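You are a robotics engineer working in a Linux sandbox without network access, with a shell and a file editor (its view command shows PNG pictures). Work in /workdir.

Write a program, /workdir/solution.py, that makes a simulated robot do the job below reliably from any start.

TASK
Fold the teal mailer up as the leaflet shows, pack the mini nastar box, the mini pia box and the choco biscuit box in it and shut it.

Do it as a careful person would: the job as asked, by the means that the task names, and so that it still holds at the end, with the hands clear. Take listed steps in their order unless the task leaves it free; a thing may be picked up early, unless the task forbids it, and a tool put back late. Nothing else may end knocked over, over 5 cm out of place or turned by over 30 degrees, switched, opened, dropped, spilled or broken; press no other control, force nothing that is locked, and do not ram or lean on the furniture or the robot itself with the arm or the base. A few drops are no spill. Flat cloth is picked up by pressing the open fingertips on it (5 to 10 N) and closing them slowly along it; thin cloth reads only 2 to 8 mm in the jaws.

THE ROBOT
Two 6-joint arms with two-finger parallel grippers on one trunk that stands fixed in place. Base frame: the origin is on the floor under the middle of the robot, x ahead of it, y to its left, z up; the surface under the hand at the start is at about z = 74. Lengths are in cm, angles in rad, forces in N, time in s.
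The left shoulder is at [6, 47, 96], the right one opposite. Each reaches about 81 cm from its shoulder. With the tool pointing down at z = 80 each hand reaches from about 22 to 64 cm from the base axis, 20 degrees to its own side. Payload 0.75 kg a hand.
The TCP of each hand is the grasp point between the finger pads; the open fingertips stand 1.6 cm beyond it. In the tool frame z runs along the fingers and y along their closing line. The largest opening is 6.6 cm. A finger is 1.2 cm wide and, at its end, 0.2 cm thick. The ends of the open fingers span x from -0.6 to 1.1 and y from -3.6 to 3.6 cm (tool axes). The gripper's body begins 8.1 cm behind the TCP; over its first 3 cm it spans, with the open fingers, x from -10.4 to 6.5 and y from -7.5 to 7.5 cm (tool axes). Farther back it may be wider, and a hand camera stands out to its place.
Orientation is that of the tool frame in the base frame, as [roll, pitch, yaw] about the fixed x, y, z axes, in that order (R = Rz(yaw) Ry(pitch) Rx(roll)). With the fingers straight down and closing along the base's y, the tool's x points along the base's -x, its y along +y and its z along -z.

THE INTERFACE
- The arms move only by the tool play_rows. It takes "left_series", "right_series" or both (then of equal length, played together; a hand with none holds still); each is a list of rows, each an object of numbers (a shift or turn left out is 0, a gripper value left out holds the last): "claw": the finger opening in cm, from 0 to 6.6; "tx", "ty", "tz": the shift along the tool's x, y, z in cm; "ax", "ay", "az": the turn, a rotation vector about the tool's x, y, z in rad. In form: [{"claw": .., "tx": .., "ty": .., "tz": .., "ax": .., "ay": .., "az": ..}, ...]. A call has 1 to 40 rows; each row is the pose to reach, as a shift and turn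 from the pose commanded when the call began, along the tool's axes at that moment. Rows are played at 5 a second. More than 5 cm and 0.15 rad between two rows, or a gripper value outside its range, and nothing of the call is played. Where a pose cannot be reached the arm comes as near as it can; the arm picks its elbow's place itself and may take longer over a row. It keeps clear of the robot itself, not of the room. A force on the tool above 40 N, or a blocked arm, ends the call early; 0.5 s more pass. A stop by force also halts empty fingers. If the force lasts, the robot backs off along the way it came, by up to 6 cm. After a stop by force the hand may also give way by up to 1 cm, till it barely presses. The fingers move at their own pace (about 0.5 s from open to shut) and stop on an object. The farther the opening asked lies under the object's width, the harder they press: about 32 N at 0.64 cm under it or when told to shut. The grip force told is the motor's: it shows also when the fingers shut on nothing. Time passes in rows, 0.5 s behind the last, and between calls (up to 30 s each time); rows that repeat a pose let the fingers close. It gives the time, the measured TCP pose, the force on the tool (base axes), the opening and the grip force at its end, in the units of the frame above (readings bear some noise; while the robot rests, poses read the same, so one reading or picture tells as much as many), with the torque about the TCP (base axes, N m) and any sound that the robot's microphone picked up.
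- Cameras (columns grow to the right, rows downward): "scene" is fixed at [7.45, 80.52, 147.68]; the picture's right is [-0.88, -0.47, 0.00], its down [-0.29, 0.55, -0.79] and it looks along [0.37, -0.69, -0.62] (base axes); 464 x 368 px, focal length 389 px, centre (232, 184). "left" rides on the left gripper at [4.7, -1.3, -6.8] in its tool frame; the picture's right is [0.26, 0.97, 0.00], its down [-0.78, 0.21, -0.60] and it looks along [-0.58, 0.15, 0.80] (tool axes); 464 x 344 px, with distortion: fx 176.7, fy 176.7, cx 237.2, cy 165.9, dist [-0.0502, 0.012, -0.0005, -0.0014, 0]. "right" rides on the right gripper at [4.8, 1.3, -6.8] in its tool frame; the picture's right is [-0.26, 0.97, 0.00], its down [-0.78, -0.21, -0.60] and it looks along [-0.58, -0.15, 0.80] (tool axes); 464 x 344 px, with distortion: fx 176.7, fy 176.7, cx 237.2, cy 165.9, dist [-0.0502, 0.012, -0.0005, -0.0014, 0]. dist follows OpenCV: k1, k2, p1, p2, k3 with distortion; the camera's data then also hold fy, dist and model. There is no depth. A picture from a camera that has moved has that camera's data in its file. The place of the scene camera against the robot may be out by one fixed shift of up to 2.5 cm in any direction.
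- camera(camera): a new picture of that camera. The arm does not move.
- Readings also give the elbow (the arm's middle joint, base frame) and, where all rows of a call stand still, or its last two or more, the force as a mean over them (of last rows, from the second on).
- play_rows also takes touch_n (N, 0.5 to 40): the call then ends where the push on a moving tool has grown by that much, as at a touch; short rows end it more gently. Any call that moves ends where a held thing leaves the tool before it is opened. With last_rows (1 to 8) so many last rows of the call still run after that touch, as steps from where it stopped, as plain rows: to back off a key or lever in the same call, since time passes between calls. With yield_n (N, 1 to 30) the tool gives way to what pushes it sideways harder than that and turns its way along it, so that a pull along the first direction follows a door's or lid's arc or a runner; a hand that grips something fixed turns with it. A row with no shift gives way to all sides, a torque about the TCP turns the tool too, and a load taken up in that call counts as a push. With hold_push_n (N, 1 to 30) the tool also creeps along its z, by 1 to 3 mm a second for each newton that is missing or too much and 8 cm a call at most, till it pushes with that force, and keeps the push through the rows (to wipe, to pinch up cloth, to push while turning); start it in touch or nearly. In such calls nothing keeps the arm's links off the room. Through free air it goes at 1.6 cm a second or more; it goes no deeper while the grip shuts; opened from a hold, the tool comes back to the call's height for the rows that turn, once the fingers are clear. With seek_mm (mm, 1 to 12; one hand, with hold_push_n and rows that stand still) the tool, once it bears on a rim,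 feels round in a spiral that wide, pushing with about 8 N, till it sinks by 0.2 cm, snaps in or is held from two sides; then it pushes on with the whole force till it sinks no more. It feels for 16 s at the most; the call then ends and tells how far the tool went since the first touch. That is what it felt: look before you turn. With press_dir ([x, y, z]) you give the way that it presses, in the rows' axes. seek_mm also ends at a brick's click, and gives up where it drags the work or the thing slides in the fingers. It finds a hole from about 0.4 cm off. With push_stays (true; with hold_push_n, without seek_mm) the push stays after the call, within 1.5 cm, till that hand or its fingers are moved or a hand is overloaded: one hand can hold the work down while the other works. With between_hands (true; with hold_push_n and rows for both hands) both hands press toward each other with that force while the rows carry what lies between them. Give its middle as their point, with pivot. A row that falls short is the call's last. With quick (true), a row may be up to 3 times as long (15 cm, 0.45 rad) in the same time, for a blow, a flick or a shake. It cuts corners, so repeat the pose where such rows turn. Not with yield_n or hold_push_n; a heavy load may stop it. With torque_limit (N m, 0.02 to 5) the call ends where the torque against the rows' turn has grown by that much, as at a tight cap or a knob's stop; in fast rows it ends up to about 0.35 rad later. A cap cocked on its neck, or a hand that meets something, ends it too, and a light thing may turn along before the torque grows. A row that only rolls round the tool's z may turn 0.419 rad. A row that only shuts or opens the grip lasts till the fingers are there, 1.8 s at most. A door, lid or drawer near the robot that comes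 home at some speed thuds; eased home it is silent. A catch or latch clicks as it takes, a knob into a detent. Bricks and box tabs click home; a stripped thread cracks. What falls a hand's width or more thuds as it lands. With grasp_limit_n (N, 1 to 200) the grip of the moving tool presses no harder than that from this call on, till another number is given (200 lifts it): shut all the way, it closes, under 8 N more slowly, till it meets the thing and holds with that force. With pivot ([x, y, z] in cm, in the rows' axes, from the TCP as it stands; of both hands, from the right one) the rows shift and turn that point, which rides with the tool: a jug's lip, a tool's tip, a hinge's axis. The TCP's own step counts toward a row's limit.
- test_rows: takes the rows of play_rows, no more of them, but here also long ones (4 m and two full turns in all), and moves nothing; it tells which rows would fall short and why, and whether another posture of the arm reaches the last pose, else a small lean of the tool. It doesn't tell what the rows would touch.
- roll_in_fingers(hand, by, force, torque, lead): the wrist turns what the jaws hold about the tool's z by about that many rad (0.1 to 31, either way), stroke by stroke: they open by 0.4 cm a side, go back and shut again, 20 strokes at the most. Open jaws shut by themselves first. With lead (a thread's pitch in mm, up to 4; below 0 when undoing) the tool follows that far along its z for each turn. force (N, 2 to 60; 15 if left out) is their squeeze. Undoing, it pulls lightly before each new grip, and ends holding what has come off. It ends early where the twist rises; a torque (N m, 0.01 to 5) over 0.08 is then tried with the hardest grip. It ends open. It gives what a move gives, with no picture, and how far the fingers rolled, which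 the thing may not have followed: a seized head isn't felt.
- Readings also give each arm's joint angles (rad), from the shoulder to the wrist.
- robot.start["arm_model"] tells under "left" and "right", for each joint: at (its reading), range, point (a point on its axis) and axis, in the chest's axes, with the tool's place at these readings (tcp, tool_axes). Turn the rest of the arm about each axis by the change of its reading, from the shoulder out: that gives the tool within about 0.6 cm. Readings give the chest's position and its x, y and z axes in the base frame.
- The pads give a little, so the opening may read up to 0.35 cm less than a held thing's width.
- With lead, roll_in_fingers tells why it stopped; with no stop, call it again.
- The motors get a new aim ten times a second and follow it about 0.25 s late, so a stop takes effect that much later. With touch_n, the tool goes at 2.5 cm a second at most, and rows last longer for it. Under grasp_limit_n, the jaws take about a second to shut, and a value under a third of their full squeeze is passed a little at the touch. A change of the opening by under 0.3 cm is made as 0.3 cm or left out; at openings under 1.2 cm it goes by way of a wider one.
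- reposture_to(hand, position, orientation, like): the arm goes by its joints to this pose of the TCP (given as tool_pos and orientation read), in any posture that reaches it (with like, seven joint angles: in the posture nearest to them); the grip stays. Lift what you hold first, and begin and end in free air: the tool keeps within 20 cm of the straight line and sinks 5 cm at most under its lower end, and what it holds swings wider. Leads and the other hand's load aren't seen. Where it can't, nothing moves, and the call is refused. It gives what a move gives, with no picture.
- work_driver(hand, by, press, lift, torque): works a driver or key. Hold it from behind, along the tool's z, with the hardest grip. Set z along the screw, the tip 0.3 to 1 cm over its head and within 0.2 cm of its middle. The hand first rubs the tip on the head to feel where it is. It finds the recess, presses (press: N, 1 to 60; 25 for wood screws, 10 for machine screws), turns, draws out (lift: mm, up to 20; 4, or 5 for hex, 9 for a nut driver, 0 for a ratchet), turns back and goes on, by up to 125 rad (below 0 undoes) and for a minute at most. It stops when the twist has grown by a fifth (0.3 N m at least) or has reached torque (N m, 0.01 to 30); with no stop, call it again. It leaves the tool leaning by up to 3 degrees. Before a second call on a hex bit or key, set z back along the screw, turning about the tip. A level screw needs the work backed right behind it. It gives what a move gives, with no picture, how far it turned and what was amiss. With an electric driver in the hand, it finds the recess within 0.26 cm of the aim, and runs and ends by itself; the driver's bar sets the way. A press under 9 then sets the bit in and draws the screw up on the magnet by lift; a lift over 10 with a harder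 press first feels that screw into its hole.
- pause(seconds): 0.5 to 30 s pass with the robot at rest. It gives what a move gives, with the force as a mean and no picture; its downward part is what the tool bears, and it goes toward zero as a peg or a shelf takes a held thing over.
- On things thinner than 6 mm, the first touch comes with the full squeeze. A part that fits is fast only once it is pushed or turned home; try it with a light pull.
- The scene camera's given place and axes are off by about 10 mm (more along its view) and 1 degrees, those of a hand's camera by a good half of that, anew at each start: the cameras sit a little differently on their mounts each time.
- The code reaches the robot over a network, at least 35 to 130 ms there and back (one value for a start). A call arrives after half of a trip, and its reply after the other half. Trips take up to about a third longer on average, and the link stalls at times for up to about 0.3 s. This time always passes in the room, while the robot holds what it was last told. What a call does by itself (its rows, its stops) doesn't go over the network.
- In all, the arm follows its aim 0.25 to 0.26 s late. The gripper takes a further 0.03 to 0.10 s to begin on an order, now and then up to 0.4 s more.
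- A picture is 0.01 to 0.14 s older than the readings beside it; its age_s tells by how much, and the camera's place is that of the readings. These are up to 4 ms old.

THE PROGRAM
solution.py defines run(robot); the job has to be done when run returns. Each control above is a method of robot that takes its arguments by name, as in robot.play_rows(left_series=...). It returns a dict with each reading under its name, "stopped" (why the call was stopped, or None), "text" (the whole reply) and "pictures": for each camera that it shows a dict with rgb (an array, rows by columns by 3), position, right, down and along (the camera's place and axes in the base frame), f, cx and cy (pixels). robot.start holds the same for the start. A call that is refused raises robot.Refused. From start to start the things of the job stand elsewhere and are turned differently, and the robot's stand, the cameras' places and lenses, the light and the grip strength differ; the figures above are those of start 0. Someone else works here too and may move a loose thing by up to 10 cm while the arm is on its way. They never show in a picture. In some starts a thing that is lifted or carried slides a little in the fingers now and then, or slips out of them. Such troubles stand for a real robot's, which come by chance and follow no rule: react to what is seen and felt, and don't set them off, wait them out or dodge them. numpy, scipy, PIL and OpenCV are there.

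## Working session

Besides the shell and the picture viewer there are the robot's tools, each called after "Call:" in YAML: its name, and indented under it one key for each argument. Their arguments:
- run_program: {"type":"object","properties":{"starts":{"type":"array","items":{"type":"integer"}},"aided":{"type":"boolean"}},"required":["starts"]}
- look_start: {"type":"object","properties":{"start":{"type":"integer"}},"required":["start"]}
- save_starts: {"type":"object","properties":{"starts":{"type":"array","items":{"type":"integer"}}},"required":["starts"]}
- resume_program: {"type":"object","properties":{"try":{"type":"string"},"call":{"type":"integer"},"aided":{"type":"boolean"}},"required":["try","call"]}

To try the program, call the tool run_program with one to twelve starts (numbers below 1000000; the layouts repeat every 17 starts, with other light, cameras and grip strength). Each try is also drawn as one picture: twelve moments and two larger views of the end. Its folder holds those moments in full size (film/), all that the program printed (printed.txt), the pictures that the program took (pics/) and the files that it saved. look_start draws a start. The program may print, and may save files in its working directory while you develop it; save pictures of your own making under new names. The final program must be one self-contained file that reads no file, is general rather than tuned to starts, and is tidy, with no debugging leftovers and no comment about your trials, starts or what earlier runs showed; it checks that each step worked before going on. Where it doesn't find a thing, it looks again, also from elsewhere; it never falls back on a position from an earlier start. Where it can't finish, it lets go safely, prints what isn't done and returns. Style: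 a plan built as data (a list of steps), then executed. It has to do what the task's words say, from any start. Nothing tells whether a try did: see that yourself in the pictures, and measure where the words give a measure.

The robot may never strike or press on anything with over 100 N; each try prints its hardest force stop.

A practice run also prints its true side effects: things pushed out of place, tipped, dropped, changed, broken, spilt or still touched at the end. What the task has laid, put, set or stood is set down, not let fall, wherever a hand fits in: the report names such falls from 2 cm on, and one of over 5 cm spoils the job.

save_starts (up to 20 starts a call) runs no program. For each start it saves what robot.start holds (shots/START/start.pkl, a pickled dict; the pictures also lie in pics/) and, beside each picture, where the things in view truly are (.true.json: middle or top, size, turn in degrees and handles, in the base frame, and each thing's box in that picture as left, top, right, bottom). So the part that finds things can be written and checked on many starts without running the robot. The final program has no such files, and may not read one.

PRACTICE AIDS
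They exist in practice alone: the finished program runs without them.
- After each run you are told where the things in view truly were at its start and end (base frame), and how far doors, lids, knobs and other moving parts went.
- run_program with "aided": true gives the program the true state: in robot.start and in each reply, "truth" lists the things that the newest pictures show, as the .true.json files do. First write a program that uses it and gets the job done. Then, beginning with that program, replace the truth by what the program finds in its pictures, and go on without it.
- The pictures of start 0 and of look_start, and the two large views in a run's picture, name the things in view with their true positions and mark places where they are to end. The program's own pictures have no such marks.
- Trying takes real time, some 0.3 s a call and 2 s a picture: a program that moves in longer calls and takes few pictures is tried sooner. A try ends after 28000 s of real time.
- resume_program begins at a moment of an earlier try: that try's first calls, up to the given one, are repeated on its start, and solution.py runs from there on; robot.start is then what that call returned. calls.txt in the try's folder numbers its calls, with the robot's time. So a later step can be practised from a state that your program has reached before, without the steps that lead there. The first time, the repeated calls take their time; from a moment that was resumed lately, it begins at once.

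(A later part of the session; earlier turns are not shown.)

```bash
cd /workdir && ls . src dev bak && wc -l src/*.py dev/*.py && cat src/core.py
```

```text
.:
bak
dev
geo.py
leaf.png
m.png
pics
r.png
rect.py
runs
shots
solution.py
src
start0

bak:
proto_045.py
src_045

dev:
__pycache__
a1.py
a2.py
a3.py
a4.py
a5.py
a6.py
a7.py
a8.py
b1.py
b2.py
build.sh
cn.sh
dev.py
dr.sh
dry.py
e1.py
e2.py
e3.py
e4.py
e5.py
e6.py
e7.py
ed.py
ev.sh
lg.sh
lib0.py
lib1.py
lib2.py
mont.py
opt.py
ortho.py
proto.py
q.py
shape.py
sq.sh
v.py
vis0.py

src:
core.py
fold.py
model.py
vision.py
   259 src/core.py
   342 src/fold.py
   102 src/model.py
   188 src/vision.py
    20 dev/a1.py
    40 dev/a2.py
    19 dev/a3.py
    15 dev/a4.py
    39 dev/a5.py
    17 dev/a6.py
    18 dev/a7.py
     8 dev/a8.py
    21 dev/b1.py
    40 dev/b2.py
    98 dev/dev.py
    15 dev/dry.py
    15 dev/e1.py
    23 dev/e2.py
    11 dev/e3.py
    31 dev/e4.py
    27 dev/e5.py
    32 dev/e6.py
    17 dev/e7.py
     4 dev/ed.py
    65 dev/lib0.py
   113 dev/lib1.py
   130 dev/lib2.py
     9 dev/mont.py
    28 dev/opt.py
    17 dev/ortho.py
   101 dev/proto.py
     4 dev/q.py
    60 dev/shape.py
    27 dev/v.py
    64 dev/vis0.py
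  2019 total
import re

import numpy as np
import cv2
from scipy.ndimage import map_coordinates
from scipy.optimize import least_squares
from scipy.spatial.transform import Rotation

HANDS = ('left', 'right')
SIDE = {'left': -1, 'right': 1}
OTHER = {'left': 'right', 'right': 'left'}
UP = np.array([0, 0, 1.0])
OPEN = 6.6
TIP = np.array([0.42, 0, 1.72])                      # middle of the fingertips, tool frame
JOINTS = [0, 1, 3, 4, 5, 6]
STIFFNESS = np.array([75, 250, 227, 78, 100, 10.4])  # N m / rad
LAG = np.array([4.5, 11, 8, 3, 3.5, 7]) * 1e-3       # rad by which friction holds a joint back


class Trouble(Exception):
    """A step did not work out."""


def sind(a):
    return np.sin(np.radians(a))


def cosd(a):
    return np.cos(np.radians(a))


def unit(v):
    v = np.asarray(v, float)
    return v / np.linalg.norm(v)


def rot(v):
    return cv2.Rodrigues(np.asarray(v, float))[0]


def rotvec(R):
    return Rotation.from_matrix(R).as_rotvec()


def wrap(a, period=360):
    return (a + period / 2) % period - period / 2


def span(a, b, step):
    """Values from a (left out) to b in even steps."""
    return np.linspace(a, b, int(np.ceil(abs(b - a) / step)) + 1)[1:]


class Aim:
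    """Where the middle of the fingertips is to be, how the tool lies, its opening and the force it exerts."""

    def __init__(self, p, R, claw, push=(0, 0, 0)):
        self.p, self.R, self.claw, self.push = np.array(p, float), R, claw, np.array(push, float)

    def but(self, shift=0.0, back=0.0, claw=None, push=None):
        return Aim(self.p + shift - back * self.R[:, 2], self.R, self.claw if claw is None else claw,
                   self.push if push is None else push)

    def towards(self, other, f):
        return Aim(self.p + f * (other.p - self.p), self.R @ rot(f * rotvec(self.R.T @ other.R)),
                   self.claw + f * (other.claw - self.claw), self.push + f * (other.push - self.push))


class Arm:
    """Kinematics of one arm, with the offsets between its read and its true joint angles."""

    def __init__(self, model, chest):
        self.at = np.array(model['at'])[JOINTS]
        self.low, self.high = np.array(model['range'])[JOINTS].T + [[0.03], [-0.03]]
        self.points = np.array(model['point'])[JOINTS] + chest
        self.axes = [unit(model['axis'][j]) for j in JOINTS]
        self.tcp = np.array(model['tcp']) + chest
        self.tool = Rotation.from_matrix(np.array(model['tool_axes']).T).as_matrix()
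        self.offsets = np.zeros(6)
        self.lag = np.zeros(6)
        self.q = self.q_aim = self.q_sent = self.aim = self.width = None

    def chain(self, q):
        R, t, axes, points = np.eye(3), np.zeros(3), [], []
        for axis, point, angle in zip(self.axes, self.points, q - self.at):
            axes.append(R @ axis)
            points.append(R @ point + t)
            turn = rot(axis * angle)
            t, R = t + R @ (point - turn @ point), R @ turn
        return R @ self.tcp + t, R @ self.tool, np.array(axes), np.array(points)

    def tip(self, q):
        p, R, axes, points = self.chain(q + self.offsets)
        return p + R @ TIP, R, axes, points

    def solve(self, aim, q):
        """Joint angles near q that reach the aim, or None."""
        for _ in range(60):
            p, R, axes, points = self.tip(q)
            error = np.r_[aim.p - p, 20 * rotvec(aim.R @ R.T)]
            if np.abs(error).max() < 0.004:
                return q
            J = np.vstack([np.cross(axes, p - points).T, 20 * axes.T])
            step = np.linalg.solve(J.T @ J + 0.05 * np.eye(6), J.T @ error)
            q = np.clip(q + step / max(1, np.abs(step).max() / 0.3), self.low, self.high)
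        return None

    def posture(self, aim):
        """Joint angles for the aim with the elbow up and the wrist bent down, or None."""
        x, y, _ = aim.p - 21.7 * aim.R[:, 2] - self.points[1]
        for roll in (0, -1.6, 1.6, -2.8, 2.8):
            q = self.solve(aim, np.array([np.arctan2(y, x) * self.axes[0][2], 0.4, 1.3, 0, 1.2, roll]))
            if q is not None and q[4] > 0.15 and q[2] > 0.3 and abs(q[3]) < 2.75:
                return q
        return None

    def command(self, q, push):
        """Joint angles to send so that the soft joints come to q and exert the push."""
        self.lag = np.clip(self.lag + 3 * (q - self.q_aim), -LAG, LAG)
        self.q_aim = q
        p, _, axes, points = self.tip(q)
        return q + self.lag + np.cross(axes, p - points) @ push / 100 / STIFFNESS

    def calibrate(self, offsets):
        self.offsets = offsets
        self.aim = Aim(*self.tip(self.q_aim)[:2], self.aim.claw, self.aim.push)

    def settle(self):
        """Take the measured pose as the commanded one."""
        self.q_aim = self.q_sent = self.q
        self.lag = np.zeros(6)
        self.aim = Aim(*self.tip(self.q)[:2], self.aim.claw if self.aim else self.width)


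class Rig:
    """Moves the two arms."""

    def __init__(self, robot):
        self.robot = robot
        self.loaded = False
        self.clicks = 0
        start = robot.start
        start = dev.start(robot)  #DEV
        self.arms = {h: Arm(start['arm_model'][h], start['chest position']) for h in HANDS}
        self.note(start)
        for arm in self.arms.values():
            arm.settle()

    def note(self, reply):
        self.reply = reply
        self.clicks += 'click' in reply.get('text', '')
        for hand, arm in self.arms.items():
            arm.q = np.array(reply[hand + '_joint angles'])[JOINTS]
            arm.width = reply[hand + '_gripper_width']

    def play(self, hand, track, **options):
        """Play a list of (joint angles, aim). Returns False if a load was lost on the way."""
        arm, other = self.arms[hand], self.arms[OTHER[hand]]
        dev.check(self, hand, track)  #DEV
        rows = [(q, arm.command(q, aim.push), aim) for q, aim in track]
        while rows:
            series, used = [], []
            p0, R0 = arm.chain(arm.q_sent)[:2]
            for index, (q, sent, aim) in enumerate(rows):
                (p1, R1), (p2, R2) = arm.chain(arm.q_sent)[:2], arm.chain(sent)[:2]
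                parts = int(max(np.linalg.norm(p2 - p1) / 4.4, np.linalg.norm(rotvec(R1.T @ R2)) / 0.135)) + 1
                if len(series) + parts > 40:
                    break
                for k in range(1, parts + 1):
                    p, R = arm.chain(arm.q_sent + (sent - arm.q_sent) * k / parts)[:2]
                    values = np.r_[R0.T @ (p - p0), rotvec(R0.T @ R), np.clip(aim.claw, 0, OPEN)]
                    series.append(dict(zip(('tx', 'ty', 'tz', 'ax', 'ay', 'az', 'claw'), map(float, values))))
                    used.append(index + 1)
                arm.q_sent, arm.aim = sent, aim
            dev.before(self)  #DEV
            self.note(self.robot.play_rows(**{hand + '_series': series}, **options))
            dev.moved(self, hand)  #DEV
            stop = self.reply['stopped']
            if 'out of reach' in self.reply['text'] and not stop:
                arm.settle()
                raise Trouble(f'the {hand} hand fell short')
            if stop:
                if 'held thing left' not in stop or self.loaded:
                    arm.settle()
                    other.settle()
                    if 'held thing left' in stop:
                        return False
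                    raise Trouble(f'the {hand} hand was stopped')
                arm.q_sent, other.q_sent = arm.q, other.q
                self.play(OTHER[hand], [(other.q_aim, other.aim)])
                row = re.search(r'row (\d+)', stop)
                used = used[:int(row[1])] if row else used
                rows = rows[used[-1]:] or rows[-1:]
            else:
                rows = rows[used[-1]:]
        return True

    def go(self, hand, *aims, step=1.0, rest=1, **options):
        """Move the fingertips along straight lines through the aims, step cm a row."""
        arm = self.arms[hand]
        track, q, last = [], arm.q_aim, arm.aim
        for aim in aims:
            rows = max(1, np.linalg.norm(aim.p - last.p) / step, np.linalg.norm(aim.push - last.push) / 3,
                       np.linalg.norm(rotvec(last.R.T @ aim.R)) / 0.11)
            for f in span(0, 1, 1 / rows + 1e-9):
                between = last.towards(aim, f)
                between.angles = getattr(aim, 'angles', None)  #DEV
                q = arm.solve(between, q)
                if q is None:
                    raise Trouble(f'the {hand} hand cannot reach {between.p.round()}')
                track.append((q, between))
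            last = aim
        return self.play(hand, track + track[-1:] * rest, **options)

    def swing(self, hand, aim):
        """Move through free air by the joints."""
        arm = self.arms[hand]
        goal = arm.posture(aim)
        if goal is None:
            raise Trouble(f'the {hand} hand cannot reach {aim.p.round()}')
        rows = max(np.abs(goal - arm.q_aim).max() / 0.12, np.linalg.norm(aim.p - arm.aim.p) / 3.5, 1)
        return self.play(hand, [(arm.q_aim + f * (goal - arm.q_aim), aim) for f in span(0, 1, 1 / rows)])

    def trim(self, hand, tolerance=0.15):
        """Shift the command until the soft arm has truly come to its aim."""
        arm = self.arms[hand]
        goal = arm.aim.p
        for _ in range(3):
            error = goal - arm.tip(arm.q)[0]
            if not tolerance < np.linalg.norm(error) < 2.5 or not self.go(hand, arm.aim.but(np.clip(0.8 * error, -1, 1))):
                break

    def dwell(self, hand):
        """Keep a fold at its aim for some seconds, while its crease gives."""
        arm = self.arms[hand]
        goal = arm.aim.p
        for _ in range(3):
            self.wait(0.8)
            self.go(hand, arm.aim.but(np.clip(0.7 * (goal - arm.tip(arm.q)[0]), -0.7, 0.7)))
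        self.wait(2.5)
        dev.log('   dwell', dev.JOB.box.R.T @ (arm.tip(arm.q)[0] - goal))  #DEV

    def lift_force(self, hand):
        return self.reply.get(hand + '_mean force', self.reply[hand + '_force'])[2]

    def touch_down(self, hand, depth, force=4.0):
        """Lower the hand in small steps until something holds it up. Returns the height of the fingertips."""
        arm, free = self.arms[hand], self.lift_force(hand)
        for _ in span(0, depth, 0.2):
            self.go(hand, arm.aim.but(-0.2 * UP))
            if self.lift_force(hand) > max(free, 2) + force:
                return arm.tip(arm.q)[0][2]
        raise Trouble(f'the {hand} hand met nothing')

    def grip(self, hand, claw, limit=200, rest=3):
        return self.go(hand, self.arms[hand].aim.but(claw=claw), rest=rest, grasp_limit_n=limit)

    def wait(self, seconds):
        self.note(self.robot.pause(seconds=seconds))
```

```bash
cd /workdir && cat src/model.py src/vision.py
```

```text
# The mailer. Its frame: u along the long side, v toward the lid, w up; fold angles in degrees.
TABLE = 74.0
CARD = 0.3
WALL_V, WALL_H, EAR_U, SIDE_U, LID_V, WING_U, FLAP_V = 4.9, 7.3, 8.48, 8.83, 12.19, 7.68, 21.66
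TOP_U, INNER_U, END_U, WING_TIP = 16.12, 16.8, 23.92, (14.0, 17.6)


def mirrored(half):
    return half + [(-u, v) for u, v in half[::-1]]


def panel_table():
    """name: (parent, point on the hinge, hinge axis, outline in the flat blank)"""
    table = {
        'base': (None, None, None, mirrored([(SIDE_U, -4.9), (SIDE_U, 4.9)])),
        'front': ('base', (0, -WALL_V), (-1, 0, 0), mirrored([(8.45, -4.9), (8.45, -12.2)])),
        'back': ('base', (0, WALL_V), (1, 0, 0), mirrored([(8.45, 4.9), (8.45, LID_V)])),
        'lid': ('back', (0, LID_V), (1, 0, 0), mirrored([(7.7, LID_V), (7.7, FLAP_V)])),
        'flap': ('lid', (0, FLAP_V), (1, 0, 0),
                 mirrored([(7.2, FLAP_V), (7.2, 26.3), (6.95, 27.3), (6.2, 28.08), (5.2, 28.35)])),
    }
    ear = [(8.45, 5.2), (12.5, 5.2), (12.86, 5.6), (12.86, 10.45), (10.3, 11.9), (8.45, 12.0)]
    wing = [(7.7, 12.45), (9.3, 12.8), (10.7, 13.5), (12.3, 14.7), (14.0, 16.5), (14.0, 18.7), (7.7, 21.03)]
    for hand, s in SIDE.items():
        for name, parent, u, outline in (
                ('front ear', 'front', EAR_U, [(u, -v) for u, v in ear]),
                ('back ear', 'back', EAR_U, ear),
                ('wing', 'lid', WING_U, wing),
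                ('outer', 'base', SIDE_U, [(SIDE_U, -5), (TOP_U, -5), (TOP_U, 5), (SIDE_U, 5)]),
                ('top', hand + ' outer', TOP_U, [(TOP_U, -4.62), (INNER_U, -4.62), (INNER_U, 4.62), (TOP_U, 4.62)]),
                ('inner', hand + ' top', INNER_U, [(INNER_U, -4.62), (END_U, -4.33), (END_U, 4.33), (INNER_U, 4.62)])):
            table[f'{hand} {name}'] = (parent, (s * u, 0), (0, -s, 0), [(s * a, b) for a, b in outline])
    return table


PANELS = panel_table()


def panel_pose(name, angles):
    """Rotation and shift that take a panel from the flat blank to its folded place."""
    parent, point, axis, _ = PANELS[name]
    if parent is None:
        return np.eye(3), np.zeros(3)
    R, t = panel_pose(parent, angles)
    turn, point = rot(np.radians(angles.get(name, 0)) * np.array(axis)), np.array([*point, CARD / 2])
    return R @ turn, t + R @ (point - turn @ point)


def folded(name, point, angles):
    R, t = panel_pose(name, angles)
    return np.asarray(point, float) @ R.T + t


def heading(azimuth, elevation):
    return np.array([cosd(elevation) * cosd(azimuth), cosd(elevation) * sind(azimuth), sind(elevation)])


class Mailer:
    """What is known of the mailer: its place and its fold angles."""

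    def __init__(self, x, y, yaw, z=TABLE):
        self.pose = np.array([x, y, yaw], float)
        self.z = z
        self.angles = {name: 0.0 for name in PANELS if name != 'base'}

    @property
    def R(self):
        return rot(UP * np.radians(self.pose[2]))

    def world(self, point):
        return np.asarray(point, float) @ self.R.T + [*self.pose[:2], self.z]

    def local(self, point):
        return (np.asarray(point, float) - [*self.pose[:2], self.z]) @ self.R

    def aim(self, tip, wrist, across, claw, lens, push=(0, 0, 0), centred=False):
        """An aim given in the mailer's frame.

        One fingertip (or with centred, the middle of both) is at tip, the wrist lies in the direction wrist,
        the other finger in the direction across, and the hand's camera is on the side lens."""
        z = -unit(wrist)
        y = unit(np.asarray(across, float) - z * (z @ across))
        middle = np.asarray(tip, float) + (0 if centred else claw / 2 * y)
        y = y * np.sign(np.cross(y, z) @ lens)
        return Aim(self.world(middle), self.R @ np.column_stack([np.cross(y, z), y, z]), claw, self.R @ push)

    def side_aim(self, hand, tip, azimuth, elevation, roll, claw, push=(0, 0, 0), centred=False):
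        """An aim for a hand that comes from its own end of the mailer.

        The wrist lies at the elevation, swung toward the lid by the azimuth. Without roll the other finger is
        above the one at tip and the camera faces the front; roll turns the other finger toward the lid."""
        flip = np.array([SIDE[hand], 1, 1])
        above, beside = heading(azimuth + 180, 90 - elevation), heading(azimuth + 90, 0)
        return self.aim(tip, flip * heading(azimuth, elevation), flip * (above * cosd(roll) + beside * sind(roll)),
                        claw, flip * (above * sind(roll) - beside * cosd(roll)), push, centred)


def lookup(table, key):
    """Interpolate in a table of key: values."""
    return [np.interp(key, list(table), column) for column in zip(*table.values())]


# Seeing. The outline of the folded panels is laid over a picture and drawn to the edges of the teal card in it.
NAMES = list(PANELS)
HINGED = NAMES[1:]
CELL = 0.5
MAP_X, MAP_Y = np.meshgrid(np.arange(8, 84, CELL), np.arange(-68, 68, CELL), indexing='ij')


def outline_samples(step=0.45):
    """Points along the outline of every panel: panel, place in the blank, outward normal, whether the edge is cut."""
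    rows = []
    for index, (name, (parent, _, _, outline)) in enumerate(PANELS.items()):
        corners = np.array(outline, float)
        joined = [np.float32(o) for n, (p, _, _, o) in PANELS.items() if p == name or n == parent]
        for a, b in zip(corners, np.roll(corners, -1, axis=0)):
            length, along = np.linalg.norm(b - a), unit(b - a)
            normal = np.array([along[1], -along[0]])
            normal *= np.sign(normal @ (a - corners.mean(axis=0)))
            for t in np.linspace(0.25, length - 0.25, max(1, int(length / step))):
                point = a + t * along
                cut = all(cv2.pointPolygonTest(o, tuple(point + 0.15 * normal), False) < 0 for o in joined)
                notch = name == 'front' or name.endswith('inner')
                if not (cut and notch and min(abs(point)) < 1.3):
                    rows.append([index, *point, CARD / 2, *normal, 0, cut])
    rows = np.array(rows)
    return rows[:, 0].astype(int), rows[:, 1:4], rows[:, 4:7], rows[:, 7] > 0


def half_planes(outline):
    corners = np.array(outline, float)
    along = np.roll(corners, -1, axis=0) - corners
    normals = np.c_[along[:, 1], -along[:, 0]] / np.linalg.norm(along, axis=1)[:, None]
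    normals *= np.sign(((corners - corners.mean(axis=0)) * normals).sum(axis=1))[:, None]
    return normals, (normals * corners).sum(axis=1)


EDGE_PANEL, EDGE_POINT, EDGE_NORMAL, EDGE_CUT = outline_samples()
BOUNDS = [half_planes(outline) for _, _, _, outline in PANELS.values()]


def lineage(name):
    return [name] + lineage(PANELS[name][0]) if PANELS[name][0] else []


MOVED_BY = np.array([[hinge in lineage(name) for hinge in HINGED] for name in NAMES])


class Shape:
    """The panels of the mailer in the base frame."""

    def __init__(self, box):
        poses = [panel_pose(name, box.angles) for name in NAMES]
        self.R = np.array([box.R @ R for R, _ in poses])
        self.t = box.world([t for _, t in poses])
        self.axes = np.array([R @ PANELS[name][2] for name, R in zip(HINGED, self.R[1:])])
        self.pivots = np.array([R @ [*PANELS[name][1], CARD / 2] for name, R in zip(HINGED, self.R[1:])]) + self.t[1:]

    def first_hit(self, origin, rays, margin=0.0):
        """For each ray, the multiple of its length at which it meets a panel, and which one that is."""
        hits = np.full((len(NAMES), len(rays)), np.inf)
        for hit, R, t, (normals, limits) in zip(hits, self.R, self.t, BOUNDS):
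            start, way = (origin - t) @ R, rays @ R
            depth = (CARD / 2 - start[2]) / np.where(np.abs(way[:, 2]) < 1e-9, 1e-9, way[:, 2])
            inside = ((start[:2] + depth[:, None] * way[:, :2]) @ normals.T < limits + margin).all(axis=1)
            hit[inside & (depth > 0)] = depth[inside & (depth > 0)]
        return hits.min(axis=0), hits.argmin(axis=0)


class View:
    """A picture, and where its camera is believed to have been."""

    def __init__(self, picture):
        self.f = np.array([picture['f'], picture.get('fy', picture['f'])])
        self.centre = np.array([picture['cx'], picture['cy']])
        self.dist = np.array(picture.get('dist', np.zeros(5)), float)
        self.p = np.array(picture['position'], float)
        self.R = Rotation.from_matrix(np.column_stack([picture[k] for k in ('right', 'down', 'along')])).as_matrix()
        self.rgb = cv2.GaussianBlur(np.float32(picture['rgb']), (0, 0), 0.6)
        red, green, blue = self.rgb.transpose(2, 0, 1)
        self.teal = (green - red) / (green + red + 16)
        self.size = np.array(red.shape[::-1])
        self.dark = self.rgb.max(axis=2) < 80
        self.card = np.float32(np.where(self.teal > 0.2, 1, np.where(self.dark, 0, -1)))

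    def project(self, points):
        local = (points - self.p) @ self.R
        x, y = np.moveaxis(local[..., :2] / np.maximum(local[..., 2:], 0.01), -1, 0)
        k1, k2, p1, p2, k3 = self.dist
        r = np.minimum(x * x + y * y, 6)
        gain = 1 + k1 * r + k2 * r ** 2 + k3 * r ** 3
        x, y = x * gain + 2 * p1 * x * y + p2 * (r + 2 * x * x), y * gain + p1 * (r + 2 * y * y) + 2 * p2 * x * y
        return np.stack([x, y], axis=-1) * self.f + self.centre

    def rays(self, pixels):
        matrix = np.array([[self.f[0], 0, self.centre[0]], [0, self.f[1], self.centre[1]], [0, 0, 1]])
        flat = cv2.undistortPoints(np.array(pixels, float).reshape(-1, 1, 2), matrix, self.dist)[:, 0]
        return np.c_[flat, np.ones(len(flat))] @ self.R.T

    def within(self, pixels, margin=4):
        return ((pixels > margin) & (pixels < self.size - 1 - margin)).all(axis=-1)

    def sample(self, image, pixels):
        return map_coordinates(image, [pixels[..., 1], pixels[..., 0]], order=1, mode='nearest')

    def top_down(self, image, z):
        """The image laid on the map of the table, at the height z; zero where the picture does not reach."""
        points = np.dstack([MAP_X, MAP_Y, np.full(MAP_X.shape, z)])
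        pixels = np.float32(self.project(points))
        seen = self.within(pixels, 1) & ((points - self.p) @ self.R[:, 2] > 3)
        return cv2.remap(np.float32(image), pixels[..., 0], pixels[..., 1], cv2.INTER_LINEAR) * seen

    def expected_edges(self, shape):
        """Where the teal ends, against the room or the brown cut edge: samples, points, pixels, normals, thinness."""
        R = shape.R[EDGE_PANEL]
        points = np.einsum('nij,nj->ni', R, EDGE_POINT) + shape.t[EDGE_PANEL]
        out, sight = np.einsum('nij,nj->ni', R, EDGE_NORMAL), self.p - points
        face = R[:, :, 2] * np.sign((R[:, :, 2] * sight).sum(axis=1))[:, None] * CARD / 2
        pixels = self.project(points + face)
        along = self.project(points + face + 0.05 * np.cross(R[:, :, 2], out)) - pixels
        normals = np.c_[along[:, 1], -along[:, 0]] / (np.linalg.norm(along, axis=1)[:, None] + 1e-9)
        normals *= np.sign(((self.project(points + face + 0.05 * out) - pixels) * normals).sum(axis=1))[:, None]
        band = ((self.project(points - face) - pixels) * normals).sum(axis=1)
        depth, panel = shape.first_hit(self.p, -sight - 0.1 * out)
        seen = (panel == EDGE_PANEL) | ((1 - depth) * np.linalg.norm(sight, axis=1) < 0.2)
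        seen &= self.within(pixels) & (-sight @ self.R[:, 2] > 4) & (np.linalg.norm(along, axis=1) > 0.06)
        index = np.flatnonzero(seen)
        if not len(index):
            return index, points[index], pixels[index], normals[index], index > 0
        beyond = pixels[index] + normals[index] * (np.maximum(band[index], 0)[:, None] + 2.5)
        backed = np.isfinite(shape.first_hit(self.p, self.rays(beyond), 0.1)[0])
        wide = np.isfinite(shape.first_hit(self.p, self.rays(pixels[index] - 2.5 * normals[index]), 0.1)[0])
        thin = backed & (band[index] < 3)
        keep = wide & (~backed | EDGE_CUT[index] & (band[index] > 0.7))
        index, thin = index[keep], thin[keep]
        lift = np.where(thin, 0, np.where(EDGE_CUT[index] | (band[index] < 0), 1, -0.7))
        points = points[index] + lift[:, None] * face[index]
        return index, points, self.project(points), normals[index], thin

    def find_edges(self, pixels, normals, thin, reach):
        """How far along its normal each expected edge truly lies, in pixels; NaN where none is found."""
        steps = np.arange(-np.ceil(reach.max()) - 3, np.ceil(reach.max()) + 3.1, 0.5)
        lines = pixels[:, None] + normals[:, None] * steps[:, None]
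        teal, red, green = (self.sample(image, lines) for image in (self.teal, self.rgb[..., 0], self.rgb[..., 1]))
        warm = red - green

        def at(values, shift):
            return values[:, 6 + shift:values.shape[1] - 6 + shift]

        solid = (at(red, 5) > 70) | (at(warm, 4) > 0.12 * at(red, 4) + 2)
        step = (at(warm, 1) - at(warm, -1)) * ((at(teal, -5) > 0.18) & (at(teal, 4) < 0.1) & solid)
        ridge = np.minimum(at(red, 0) - at(red, -5), at(red, 0) - at(red, 5)) * (np.minimum(at(teal, -5), at(teal, 5)) > 0.15)
        ridge = (ridge > 6) * (at(red, 0) - (at(red, -3) + at(red, 3)) / 2)
        score = np.where(thin[:, None], ridge, step)
        distance = np.abs(steps[6:-6]) / reach[:, None]
        best = (np.minimum(score, 12 + 0.2 * score) * (1.6 - distance) * (distance <= 1)).argmax(axis=1)
        rows, best = np.arange(len(best)), np.clip(best, 2, score.shape[1] - 3)
        best += np.argmax([score[rows, best + k] for k in (-1, 0, 1)], axis=0) - 1
        before, peak, after = (score[rows, best + k] for k in (-1, 0, 1))
        offsets = steps[6:-6][best] + np.clip(0.25 * (before - after) / np.minimum(before - 2 * peak + after, -1e-6), -0.3, 0.3)
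        return np.where((peak > 3) & self.within(pixels + normals * offsets[:, None]), offsets, np.nan)

    def gradients(self, points, normals):
        """Pixels that each point moves along its normal for a shift of 1 cm along x, y and z."""
        pixels = self.project(points)
        return np.stack([((self.project(points + 0.01 * e) - pixels) * normals).sum(axis=1) for e in np.eye(3)], axis=1) * 100


def stencil(outlines, yaw, radius):
    """The outlines, turned by yaw, drawn round the middle of a square of map cells."""
    half = int(radius / CELL)
    image = np.zeros((2 * half + 1, 2 * half + 1), np.float32)
    for outline in outlines:
        cells = np.array(outline) @ rot(UP * np.radians(yaw))[:2, :2].T / CELL + half
        cv2.fillConvexPoly(image, np.int32(16 * cells[:, ::-1]), 1, shift=4)
    return image


def best_place(evidence, outlines, yaws, radius):
    """Where on the map the outlines cover the most evidence: that amount in square cm, x, y and yaw."""
    found = []
    for yaw in yaws:
        score = cv2.filter2D(evidence, -1, stencil(outlines, yaw, radius), borderType=cv2.BORDER_CONSTANT)
        found.append((score.max() * CELL ** 2, MAP_X.flat[score.argmax()], MAP_Y.flat[score.argmax()], yaw))
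    return max(found)


BLANK = [outline for _, _, _, outline in PANELS.values()]
```

```bash
cd /workdir && cat src/fold.py
```

```text
FRONT_GRIP = {       # angle of the front wall: the finger's distance from the hinge, lean, opening
    50: (6.2, 8, 3), 75: (5.1, 8, 3), 90: (4.9, 12, 3), 130: (5.7, 16, 3), 160: (5.7, 18, 3)}
BACK_GRIP = {        # angle of the back wall: the finger's distance from the hinge, azimuth, elevation, roll, opening
    15: (4.9, 0, 37, 0, OPEN), 45: (5.3, 0, 20, -20, OPEN), 65: (5.6, 14, 14, -55, 4.5), 85: (5.7, 24, 12, -80, 2.2)}
TAB_GRIP = {         # side of the camera; angle of the tab: the finger's v, azimuth, elevation
    'back ear': (-1, {-40: (8.0, 36, 28), 0: (7.5, 12, 32), 90: (7.5, 12, 30), 134: (7.95, -3, 25)}),
    'front ear': (1, {-30: (-8.5, -25, 70), 10: (-8.0, 0, 55)}),
    'wing': (1, {0: (15.8, 12, 15), 90: (15.8, 12, 15), 134: (16.2, 0, 15)})}
KEEP = 0.59          # part of a fold that stays after it was held for some seconds
SPRING = 0.25        # N cm by which a wall's crease resists, for each degree of the fold


def tag(aim, angles):  #DEV
    aim.angles = angles  #DEV
    return aim  #DEV


class Folding:
    """The moves that fold the mailer."""

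    def reach(self, hand, aim, back=0.0, up=5.0):
        """Swing to a place clear of the aim and come to it in a straight line."""
        self.rig.swing(hand, aim.but(UP * up, back))
        self.rig.go(hand, aim, step=1.5)

    def leave(self, hand, back=0.0, up=5.0, out=0.0):
        aim = self.rig.arms[hand].aim.but(push=(0, 0, 0))
        self.rig.go(hand, aim, aim.but(UP * up + self.box.R @ [SIDE[hand] * out, 0, 0], back), step=2, rest=0)

    def hold(self, hand, u, v, azimuth=0, force=22, elevation=57, roll=90, claw=OPEN, against=(0, 0)):
        """Press the blank on the table with the fingertips, leaning against the push that is to come."""
        aim = self.box.side_aim(hand, (u, v, CARD + 0.5 * cosd(elevation)), azimuth, elevation, roll, claw, centred=True)
        self.reach(hand, aim.but(UP), up=8)
        self.rig.go(hand, aim, aim.but(push=-UP * force), aim.but(push=self.box.R @ [*against, -force]), step=0.4, rest=2)

    def pinch_front(self, hand, force=16):
        """Hold the box down by its upright front wall."""
        point = folded('front', (SIDE[hand] * 3.5, -9.9, CARD / 2), self.box.angles)
        aim = self.box.side_aim(hand, point, 0, 55, 90, 4, centred=True)
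        self.reach(hand, aim, up=6)
        self.rig.grip(hand, 0)
        self.rig.go(hand, aim.but(claw=0, push=-UP * force))

    def let_go(self, hand):
        self.rig.go(hand, self.rig.arms[hand].aim.but(push=(0, 0, 0)))
        self.rig.grip(hand, 4, rest=1)
        self.leave(hand, up=6)

    def pry(self, hand, panel, edge, outward, side, lens, folds, effort):
        """Raise a flat panel by its cut edge.

        One corner of a fingertip presses on the edge and lifts it a little by friction. The finger then rolls
        toward side, so that its other corner gets under the card, and carries the panel up."""
        box, rig = self.box, self.rig
        edge, outward, side = np.array([*edge, 0.05]), np.array([*outward, 0]), np.array([*side, 0])
        top = sum(folds.values())

        def at(corner, roll=0, twist=10, depth=0.0, push=(0, 0, 0)):
            up, along = UP * cosd(roll) + side * sind(roll), side * cosd(roll) - UP * sind(roll)
            wrist, inward = outward * cosd(83) + up * sind(83), up * cosd(83) - outward * sind(83)
            tip = corner + 0.5 * (along * cosd(twist) - inward * sind(twist)) - depth * unit(up + 0.27 * outward)
            return box.aim(tip, wrist, inward * cosd(twist) + along * sind(twist), OPEN, lens * side, push)

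        def on(angle, roll=26, twist=-10):
            angles = {name: fold * angle / top for name, fold in folds.items()}
            press, lift, depth = lookup({0: (9, 0, 0), 14: (9, 0.45, 0), 25: (5, 0.6, 0.3), 45: (0, 1, 0.8)}, angle)
            normal = panel_pose(panel, angles)[0][:, 2]
            return tag(at(folded(panel, edge, angles), roll, twist, depth, effort * lift * normal - press * outward), angles)

        hook = np.degrees(0.9 / (edge - [*PANELS[panel][1], 0]).dot(outward))
        self.reach(hand, at(edge + outward + 1.15 * UP))
        rig.go(hand, at(edge + 0.6 * outward, push=-2 * UP), at(edge, push=-9 * outward - 2 * UP), step=0.3)
        rig.go(hand, on(hook, 0, 10), on(hook, twist=10), on(hook), *map(on, span(hook, top, 6)), step=0.6)
        rig.wait(5)
        self.peek(hand, 'pried')
        box.angles.update({name: KEEP * fold for name, fold in folds.items()})
        free = [on(angle).but(box.R @ outward, push=(0, 0, 0)) for angle in span(top, KEEP * top - 8, 12)]
        rig.go(hand, *free, step=1.5)
        self.leave(hand, up=5)
        self.peek(hand, 'free')

    def swing_front(self, hand, top):
        """Bring one finger behind the raised edge of the front wall and swing the wall in."""
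        box, rig, s = self.box, self.rig, SIDE[hand]
        start = box.angles['front']

        def on(angle, gap=0.0, load=1.0):
            radius, lean, claw = lookup(FRONT_GRIP, angle)
            R = panel_pose('front', {'front': angle})[0]
            gap += 0.1 + 1.2 * max(0, sind(75 - angle))
            tip = folded('front', (s * 3, -WALL_V - radius, -gap), {'front': angle})
            tip[2] = max(tip[2], 0.5)
            push = R[:, 2] * load * SPRING * max(0, min(angle, 2.4 * (angle - start))) / radius
            wrist = np.array([s * 0.12, -sind(lean), cosd(lean)])
            push[2] = min(push[2], 0)
            return tag(box.aim(tip, wrist, (0, 1, 0), claw, (s, 0, 0), push), {'front': max(angle, box.angles['front'])})

        first = on(start, 0.5)
        self.reach(hand, first.but(box.R @ [0, -1.8, 0]), up=5)
        self.peek(hand, 'under')
        rig.go(hand, first, *map(on, span(start, top, 8)))
        rig.dwell(hand)
        self.peek(hand, 'up')
        box.angles['front'] = top * KEEP
        if top > 120:
            box.angles.update({h + ' front ear': -22 for h in HANDS})
        rig.go(hand, *[on(a, load=0) for a in span(top, top * KEEP - 18, 10)], step=1.5)
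        self.leave(hand, up=5)
        self.peek(hand, 'free')

    def raise_back(self, hand, top):
        """Bring one finger under the raised ear and on under the back wall, and swing the wall up."""
        box, rig, s = self.box, self.rig, SIDE[hand]

        def on(angle, load=1.0):
            radius, *grip = lookup(BACK_GRIP, angle)
            R = panel_pose('back', {'back': angle})[0]
            tip = folded('back', (s * 7.2, WALL_V + radius, -0.1 - 0.6 * max(0, cosd(1.2 * angle))), {'back': angle})
            push = load * SPRING * angle / radius * (R[:, 2] - np.interp(angle, [50, 70], [0, 0.7]) * R[:, 1])
            return tag(box.side_aim(hand, tip, *grip, push), {'back': max(angle, box.angles['back'])})

        def at(u, w):
            return box.side_aim(hand, (s * u, 9.6, w), *BACK_GRIP[15][1:])

        self.reach(hand, at(14.2, 1.5))
        rig.go(hand, at(13.8, 0.7), at(10.3, 0.7), at(8.8, 1.1), on(15), step=0.6)
        self.peek(hand, 'under')
        rig.go(hand, *map(on, span(15, top, 6)))
        rig.wait(4)
        self.peek(hand, 'up')
        box.angles['back'] = top * KEEP
        end = on(top * KEEP - 8, load=0).but(claw=4.5)
        rig.go(hand, *[on(a, load=0) for a in span(top, top * KEEP, 10)], end, step=1.5)
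        self.leave(hand, back=8, up=0)
        self.peek(hand, 'free')

    def pinched(self, hand, panel, point, rise, lens, angles, claw=0.0, push=(0, 0, 0)):
        """The aim that has the point of a panel between the fingertips, the wrist in the panel's plane."""
        angles = {**self.box.angles, **angles}
        u, along, normal = panel_pose(panel, angles)[0].T
        wrist = SIDE[hand] * u * cosd(rise) + along * sind(rise)
        middle = folded(panel, (SIDE[hand] * point[0], point[1], CARD / 2), angles)
        return tag(self.box.aim(middle, wrist, normal, claw, lens * along, push, centred=True), angles)

    def crease_back(self, hand, top, lid):
        """Take the lid by its edge, bend it back and with it fold the back wall far over."""
        box, rig = self.box, self.rig
        start, first = box.angles['back'], box.angles['lid']

        def on(wall, bend, claw=0.0, load=0.0):
            moment = SPRING * (min(wall, 2.4 * (wall - start)) + min(-bend, 2.4 * (first - bend)))
            push = panel_pose('back', {'back': wall})[0][:, 2] * moment / WALL_H
            push[2] = min(push[2], -3)
            return self.pinched(hand, 'lid', (6.5, LID_V + 3), 15, -1, {'back': wall, 'lid': bend}, claw, load * push)

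        self.reach(hand, on(start, first, 5), back=10, up=0)
        rig.grip(hand, 0)
        self.peek(hand, 'held')
        rig.go(hand, *[on(a, np.interp(a, [start, start + 55], [first, lid]), load=1) for a in span(start, top, 6)])
        rig.dwell(hand)
        self.peek(hand, 'over')
        box.angles.update({'back': top * KEEP, 'lid': lid * KEEP + 3, 'left back ear': -28, 'right back ear': -28})
        rig.go(hand, *[on(top + f * (97 - top), lid + f * (box.angles['lid'] - lid)) for f in span(0, 1, 0.1)])
        rig.grip(hand, 4, rest=1)
        self.leave(hand, back=10, up=0)
        self.peek(hand, 'free')

    def crease_tab(self, hand, kind, top):
        """Fold an ear or a wing in and squeeze it toward the panel it hangs on, the other finger behind that."""
        box, rig, s, panel = self.box, self.rig, SIDE[hand], f'{hand} {kind}'
        parent, (hinge, _) = PANELS[panel][:2]
        lens, grips = TAB_GRIP[kind]
        behind = -panel_pose(parent, box.angles)[0][:, 2]

        def on(angle, reach, force=0.0, gap=0.0):
            v, azimuth, elevation = lookup(grips, angle)
            slack = 0.56 * gap + np.interp(angle, [98, 110], [0.9, 0])
            angles = {**box.angles, panel: angle}
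            tip = folded(panel, (hinge + s * reach, v, -gap), angles)
            claw = (folded(parent, (0, v, 0), angles) - tip) @ behind + slack
            push = force * panel_pose(panel, {**angles, panel: min(angle, 85)})[0][:, 2]
            return tag(box.aim(tip, heading(azimuth, elevation) * [s, 1, 1], behind, max(claw, 0), UP * lens, push), {panel: max(angle, box.angles[panel])})

        start = min(box.angles[panel], 70)
        first = on(start, 3.3, gap=2.0)
        self.rig.swing(hand, first.but(UP, back=7))
        rig.go(hand, tag(first, None), step=1.5)
        rig.go(hand, *[on(a, 3.5, force=np.clip((a - start) / 6, 0, 4)) for a in span(start, 90, 9)],
               on(98, 3.5, force=4), on(110, 3.5, force=4), on(134, 4.4, force=3), on(140, 4.0))
        self.peek(hand, 'in')
        rig.go(hand, on(top, 3.3), rest=3)
        rig.wait(5)
        self.peek(hand, 'down')
        box.angles[panel] = top * KEEP
        rig.go(hand, *[on(a, 3.3) for a in span(top, top * KEEP - 20, 12)])
        self.leave(hand, back=7, up=1)
        self.peek(hand, 'free')

    def raise_side(self, hand):
        """Slide one finger under the raised end of the side wall and stand the wall up."""
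        box, rig, s = self.box, self.rig, SIDE[hand]
        outer = hand + ' outer'

        def at(u, w, roll=0):
            return box.side_aim(hand, (s * u, -3, w), 0, 37, roll, OPEN)

        def on(angle):
            radius, roll = lookup({5: (10.3, 0), 28: (9.8, 0), 36: (7.5, -15), 55: (6.3, -45)}, angle)
            return tag(at(SIDE_U + radius * cosd(angle) + 0.15, radius * sind(angle), roll), {outer: max(angle - 10, box.angles[outer])})

        self.reach(hand, at(25.5, 1.5))
        rig.go(hand, at(24, 0.8), on(5), step=0.7)
        rig.go(hand, *map(on, span(5, 36, 4)))
        self.peek(hand, 'under')
        rig.go(hand, *map(on, span(36, 90, 8)))
        rig.trim(hand)
        rig.wait(5)
        self.peek(hand, 'up')
        box.angles[outer] = 90 * KEEP
        rig.go(hand, at(19, 4.5, -45), step=1.5)
        self.leave(hand, out=5, up=4)
        self.peek(hand, 'free')

    def roll_side(self, hand):
        """One finger keeps the outer wall up while the other rolls the inner wall over and down."""
        box, rig, s = self.box, self.rig, SIDE[hand]
        v, clicks = -0.4, rig.clicks

        def on(angle, out=0.0):
            reach, tilt = lookup({72: (4.3, 20), 110: (4.9, 14), 150: (5.7, 3), 165: (6.0, -2), 180: (5.8, 2)}, angle)
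            angles = {hand + ' outer': 90, hand + ' top': angle / 2, hand + ' inner': angle / 2}
            inside = folded(hand + ' inner', (s * (INNER_U + reach), v, 0), angles)
            across = np.array([s * cosd(tilt), 0, -sind(tilt)])
            claw = (SIDE_U + 0.15 - s * inside[0]) / cosd(tilt)
            wrist = np.array([s * sind(tilt), -sind(12), cosd(tilt)])
            return tag(box.aim(inside + [s * out, 0, 0], wrist, across, min(claw, OPEN), (0, -1, 0)), None if out else angles)

        self.reach(hand, on(72, 16), up=3)
        rig.go(hand, on(72, 1), on(72), *map(on, span(72, 165, 8)))
        aim = on(180).but(0.2 * UP, claw=0)
        rig.go(hand, aim, rest=5, grasp_limit_n=200)
        self.peek(hand, 'squeezed')
        for squeeze in (4, 9, 14):
            rig.go(hand, aim, rest=4, grasp_limit_n=squeeze)
            rig.go(hand, aim.but(-0.5 * UP, push=-(4 + 2 * squeeze) * UP), rest=4)
            self.peek(hand, 'pressed')
            if rig.clicks > clicks:
                break
            rig.go(hand, rig.arms[hand].aim.but(push=(0, 0, 0)), grasp_limit_n=3)
        rig.go(hand, rig.arms[hand].aim.but(push=(0, 0, 0)))
        box.angles.update(on(180).angles)
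        rig.grip(hand, 3)
        self.leave(hand, up=8.5)
        top = box.aim((s * 8.15, v, WALL_H + CARD), (0, -sind(5), 1), (s, 0, 0), 0, (0, -1, 0), centred=True)
        rig.go(hand, top.but(1.5 * UP), rest=3)
        rig.go(hand, top, top.but(push=-19 * UP), rest=3)
        self.peek(hand, 'pressed')
        self.leave(hand, up=5)
        self.peek(hand, 'free')

    def hold_side(self, hand, force=18):
        """Hold the box down by the top of a side wall, clear of the lid."""
        aim = self.box.side_aim(hand, (SIDE[hand] * 8.1, -1.2, WALL_H + 0.9), 0, 30, 90, 4.5, centred=True)
        self.reach(hand, aim.but(UP), back=3, up=3)
        self.rig.go(hand, aim, aim.but(push=-force * UP), step=0.4, rest=2)

    def crease_flap(self, hand, top):
        """Take the tuck flap by its side edge and roll it over toward the lid."""
        box, rig = self.box, self.rig

        def on(angle, claw=0.0):
            return self.pinched(hand, 'flap', (5.7, FLAP_V + 3.5), 0, 1, {'flap': angle}, claw)

        start = box.angles['flap']
        self.reach(hand, on(start, 4.5), back=7, up=0)
        rig.grip(hand, 0)
        self.peek(hand, 'held')
        rig.go(hand, *map(on, span(start, top, 6)))
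        rig.wait(5)
        self.peek(hand, 'over')
        box.angles['flap'] = KEEP * top
        rig.go(hand, *map(on, span(top, KEEP * top, 8)))
        rig.grip(hand, 2.5, rest=1)
        self.leave(hand, back=10, up=0)
        self.peek(hand, 'free')

    def tip_lid(self, hand, top):
        """Push the lid forward from behind until it stays leaning over the box."""
        box, rig, s = self.box, self.rig, SIDE[hand]

        def on(angle, gap=0.0):
            angles = {**box.angles, 'lid': angle}
            tip = folded('lid', (s * 5.7, LID_V + 5, -gap - np.interp(angle, [-30, 20], [1, 0.4])), angles)
            push = panel_pose('lid', angles)[0][:, 2] * max(0, SPRING * angle / 6) * (gap == 0)
            grip = lookup({-40: (14, 14), 20: (20, 20), 70: (5, 45)}, angle)
            return tag(box.side_aim(hand, tip, *grip, 0, 0, push), {'lid': max(angle, box.angles['lid'])})

        start = box.angles['lid']
        self.reach(hand, on(start, 1.5), back=7, up=0)
        rig.go(hand, *map(on, span(start, top, 6)))
        rig.wait(5)
        self.peek(hand, 'over')
        box.angles['lid'] = KEEP * top
        rig.go(hand, *map(on, span(top, KEEP * top - 5, 8)), on(KEEP * top - 5, 1.5))
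        self.leave(hand, back=7, up=0)
        self.peek(hand, 'free')

    def tuck(self, hand):
        """Straddle the ridge of lid and flap, squeeze the flap in and steer it down behind the front wall."""
        box, rig, s = self.box, self.rig, SIDE[hand]
        reach = 3.6

        def on(lid, flap, push=0.0):
            angles = {**box.angles, 'lid': lid, 'flap': flap}
            on_lid = folded('lid', (0, FLAP_V - reach, -0.05), angles)
            across = folded('flap', (0, FLAP_V + reach, -0.05), angles) - on_lid
            wrist = unit(np.cross(across, (1, 0, 0))) + [0.3 * s, 0, 0]
            return tag(box.aim(on_lid, wrist, across, np.linalg.norm(across), (s, 0, 0), -push * UP), angles)

        def press(lid, push):
            tip = folded('lid', (0, FLAP_V - reach, -0.05), {**box.angles, 'lid': lid})
            return tag(box.aim(tip, (0.3 * s, np.interp(lid, [55, 90], [-0.35, -0.15]), 1), (0, -1, 0), 6, (s, 0, 0), -push * UP), None)

        lid, flap = box.angles['lid'], box.angles['flap']
        self.reach(hand, on(lid, flap).but(back=1, claw=OPEN), up=3)
        rig.go(hand, on(lid, flap).but(claw=OPEN))
        rig.trim(hand)
        self.peek(hand, 'above')
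        rig.go(hand, *[on(lid, a) for a in span(flap, 126, 6)], rest=3)
        self.peek(hand, 'bent')
        rig.go(hand, *[on(a, 126, push=2) for a in span(lid, 54, 3)], rest=2)
        self.peek(hand, 'in')
        box.angles.update(lid=90, flap=90)
        rig.go(hand, on(56, 116, 3), on(59, 104, 3), press(63, 4), press(75, 5), press(90, 6), step=0.5)
        self.peek(hand, 'down')
        rig.go(hand, press(90, 18), rest=4)
        self.peek(hand, 'pressed')
        rig.wait(4)
        self.leave(hand, up=8)
        self.peek(hand, 'free')
```

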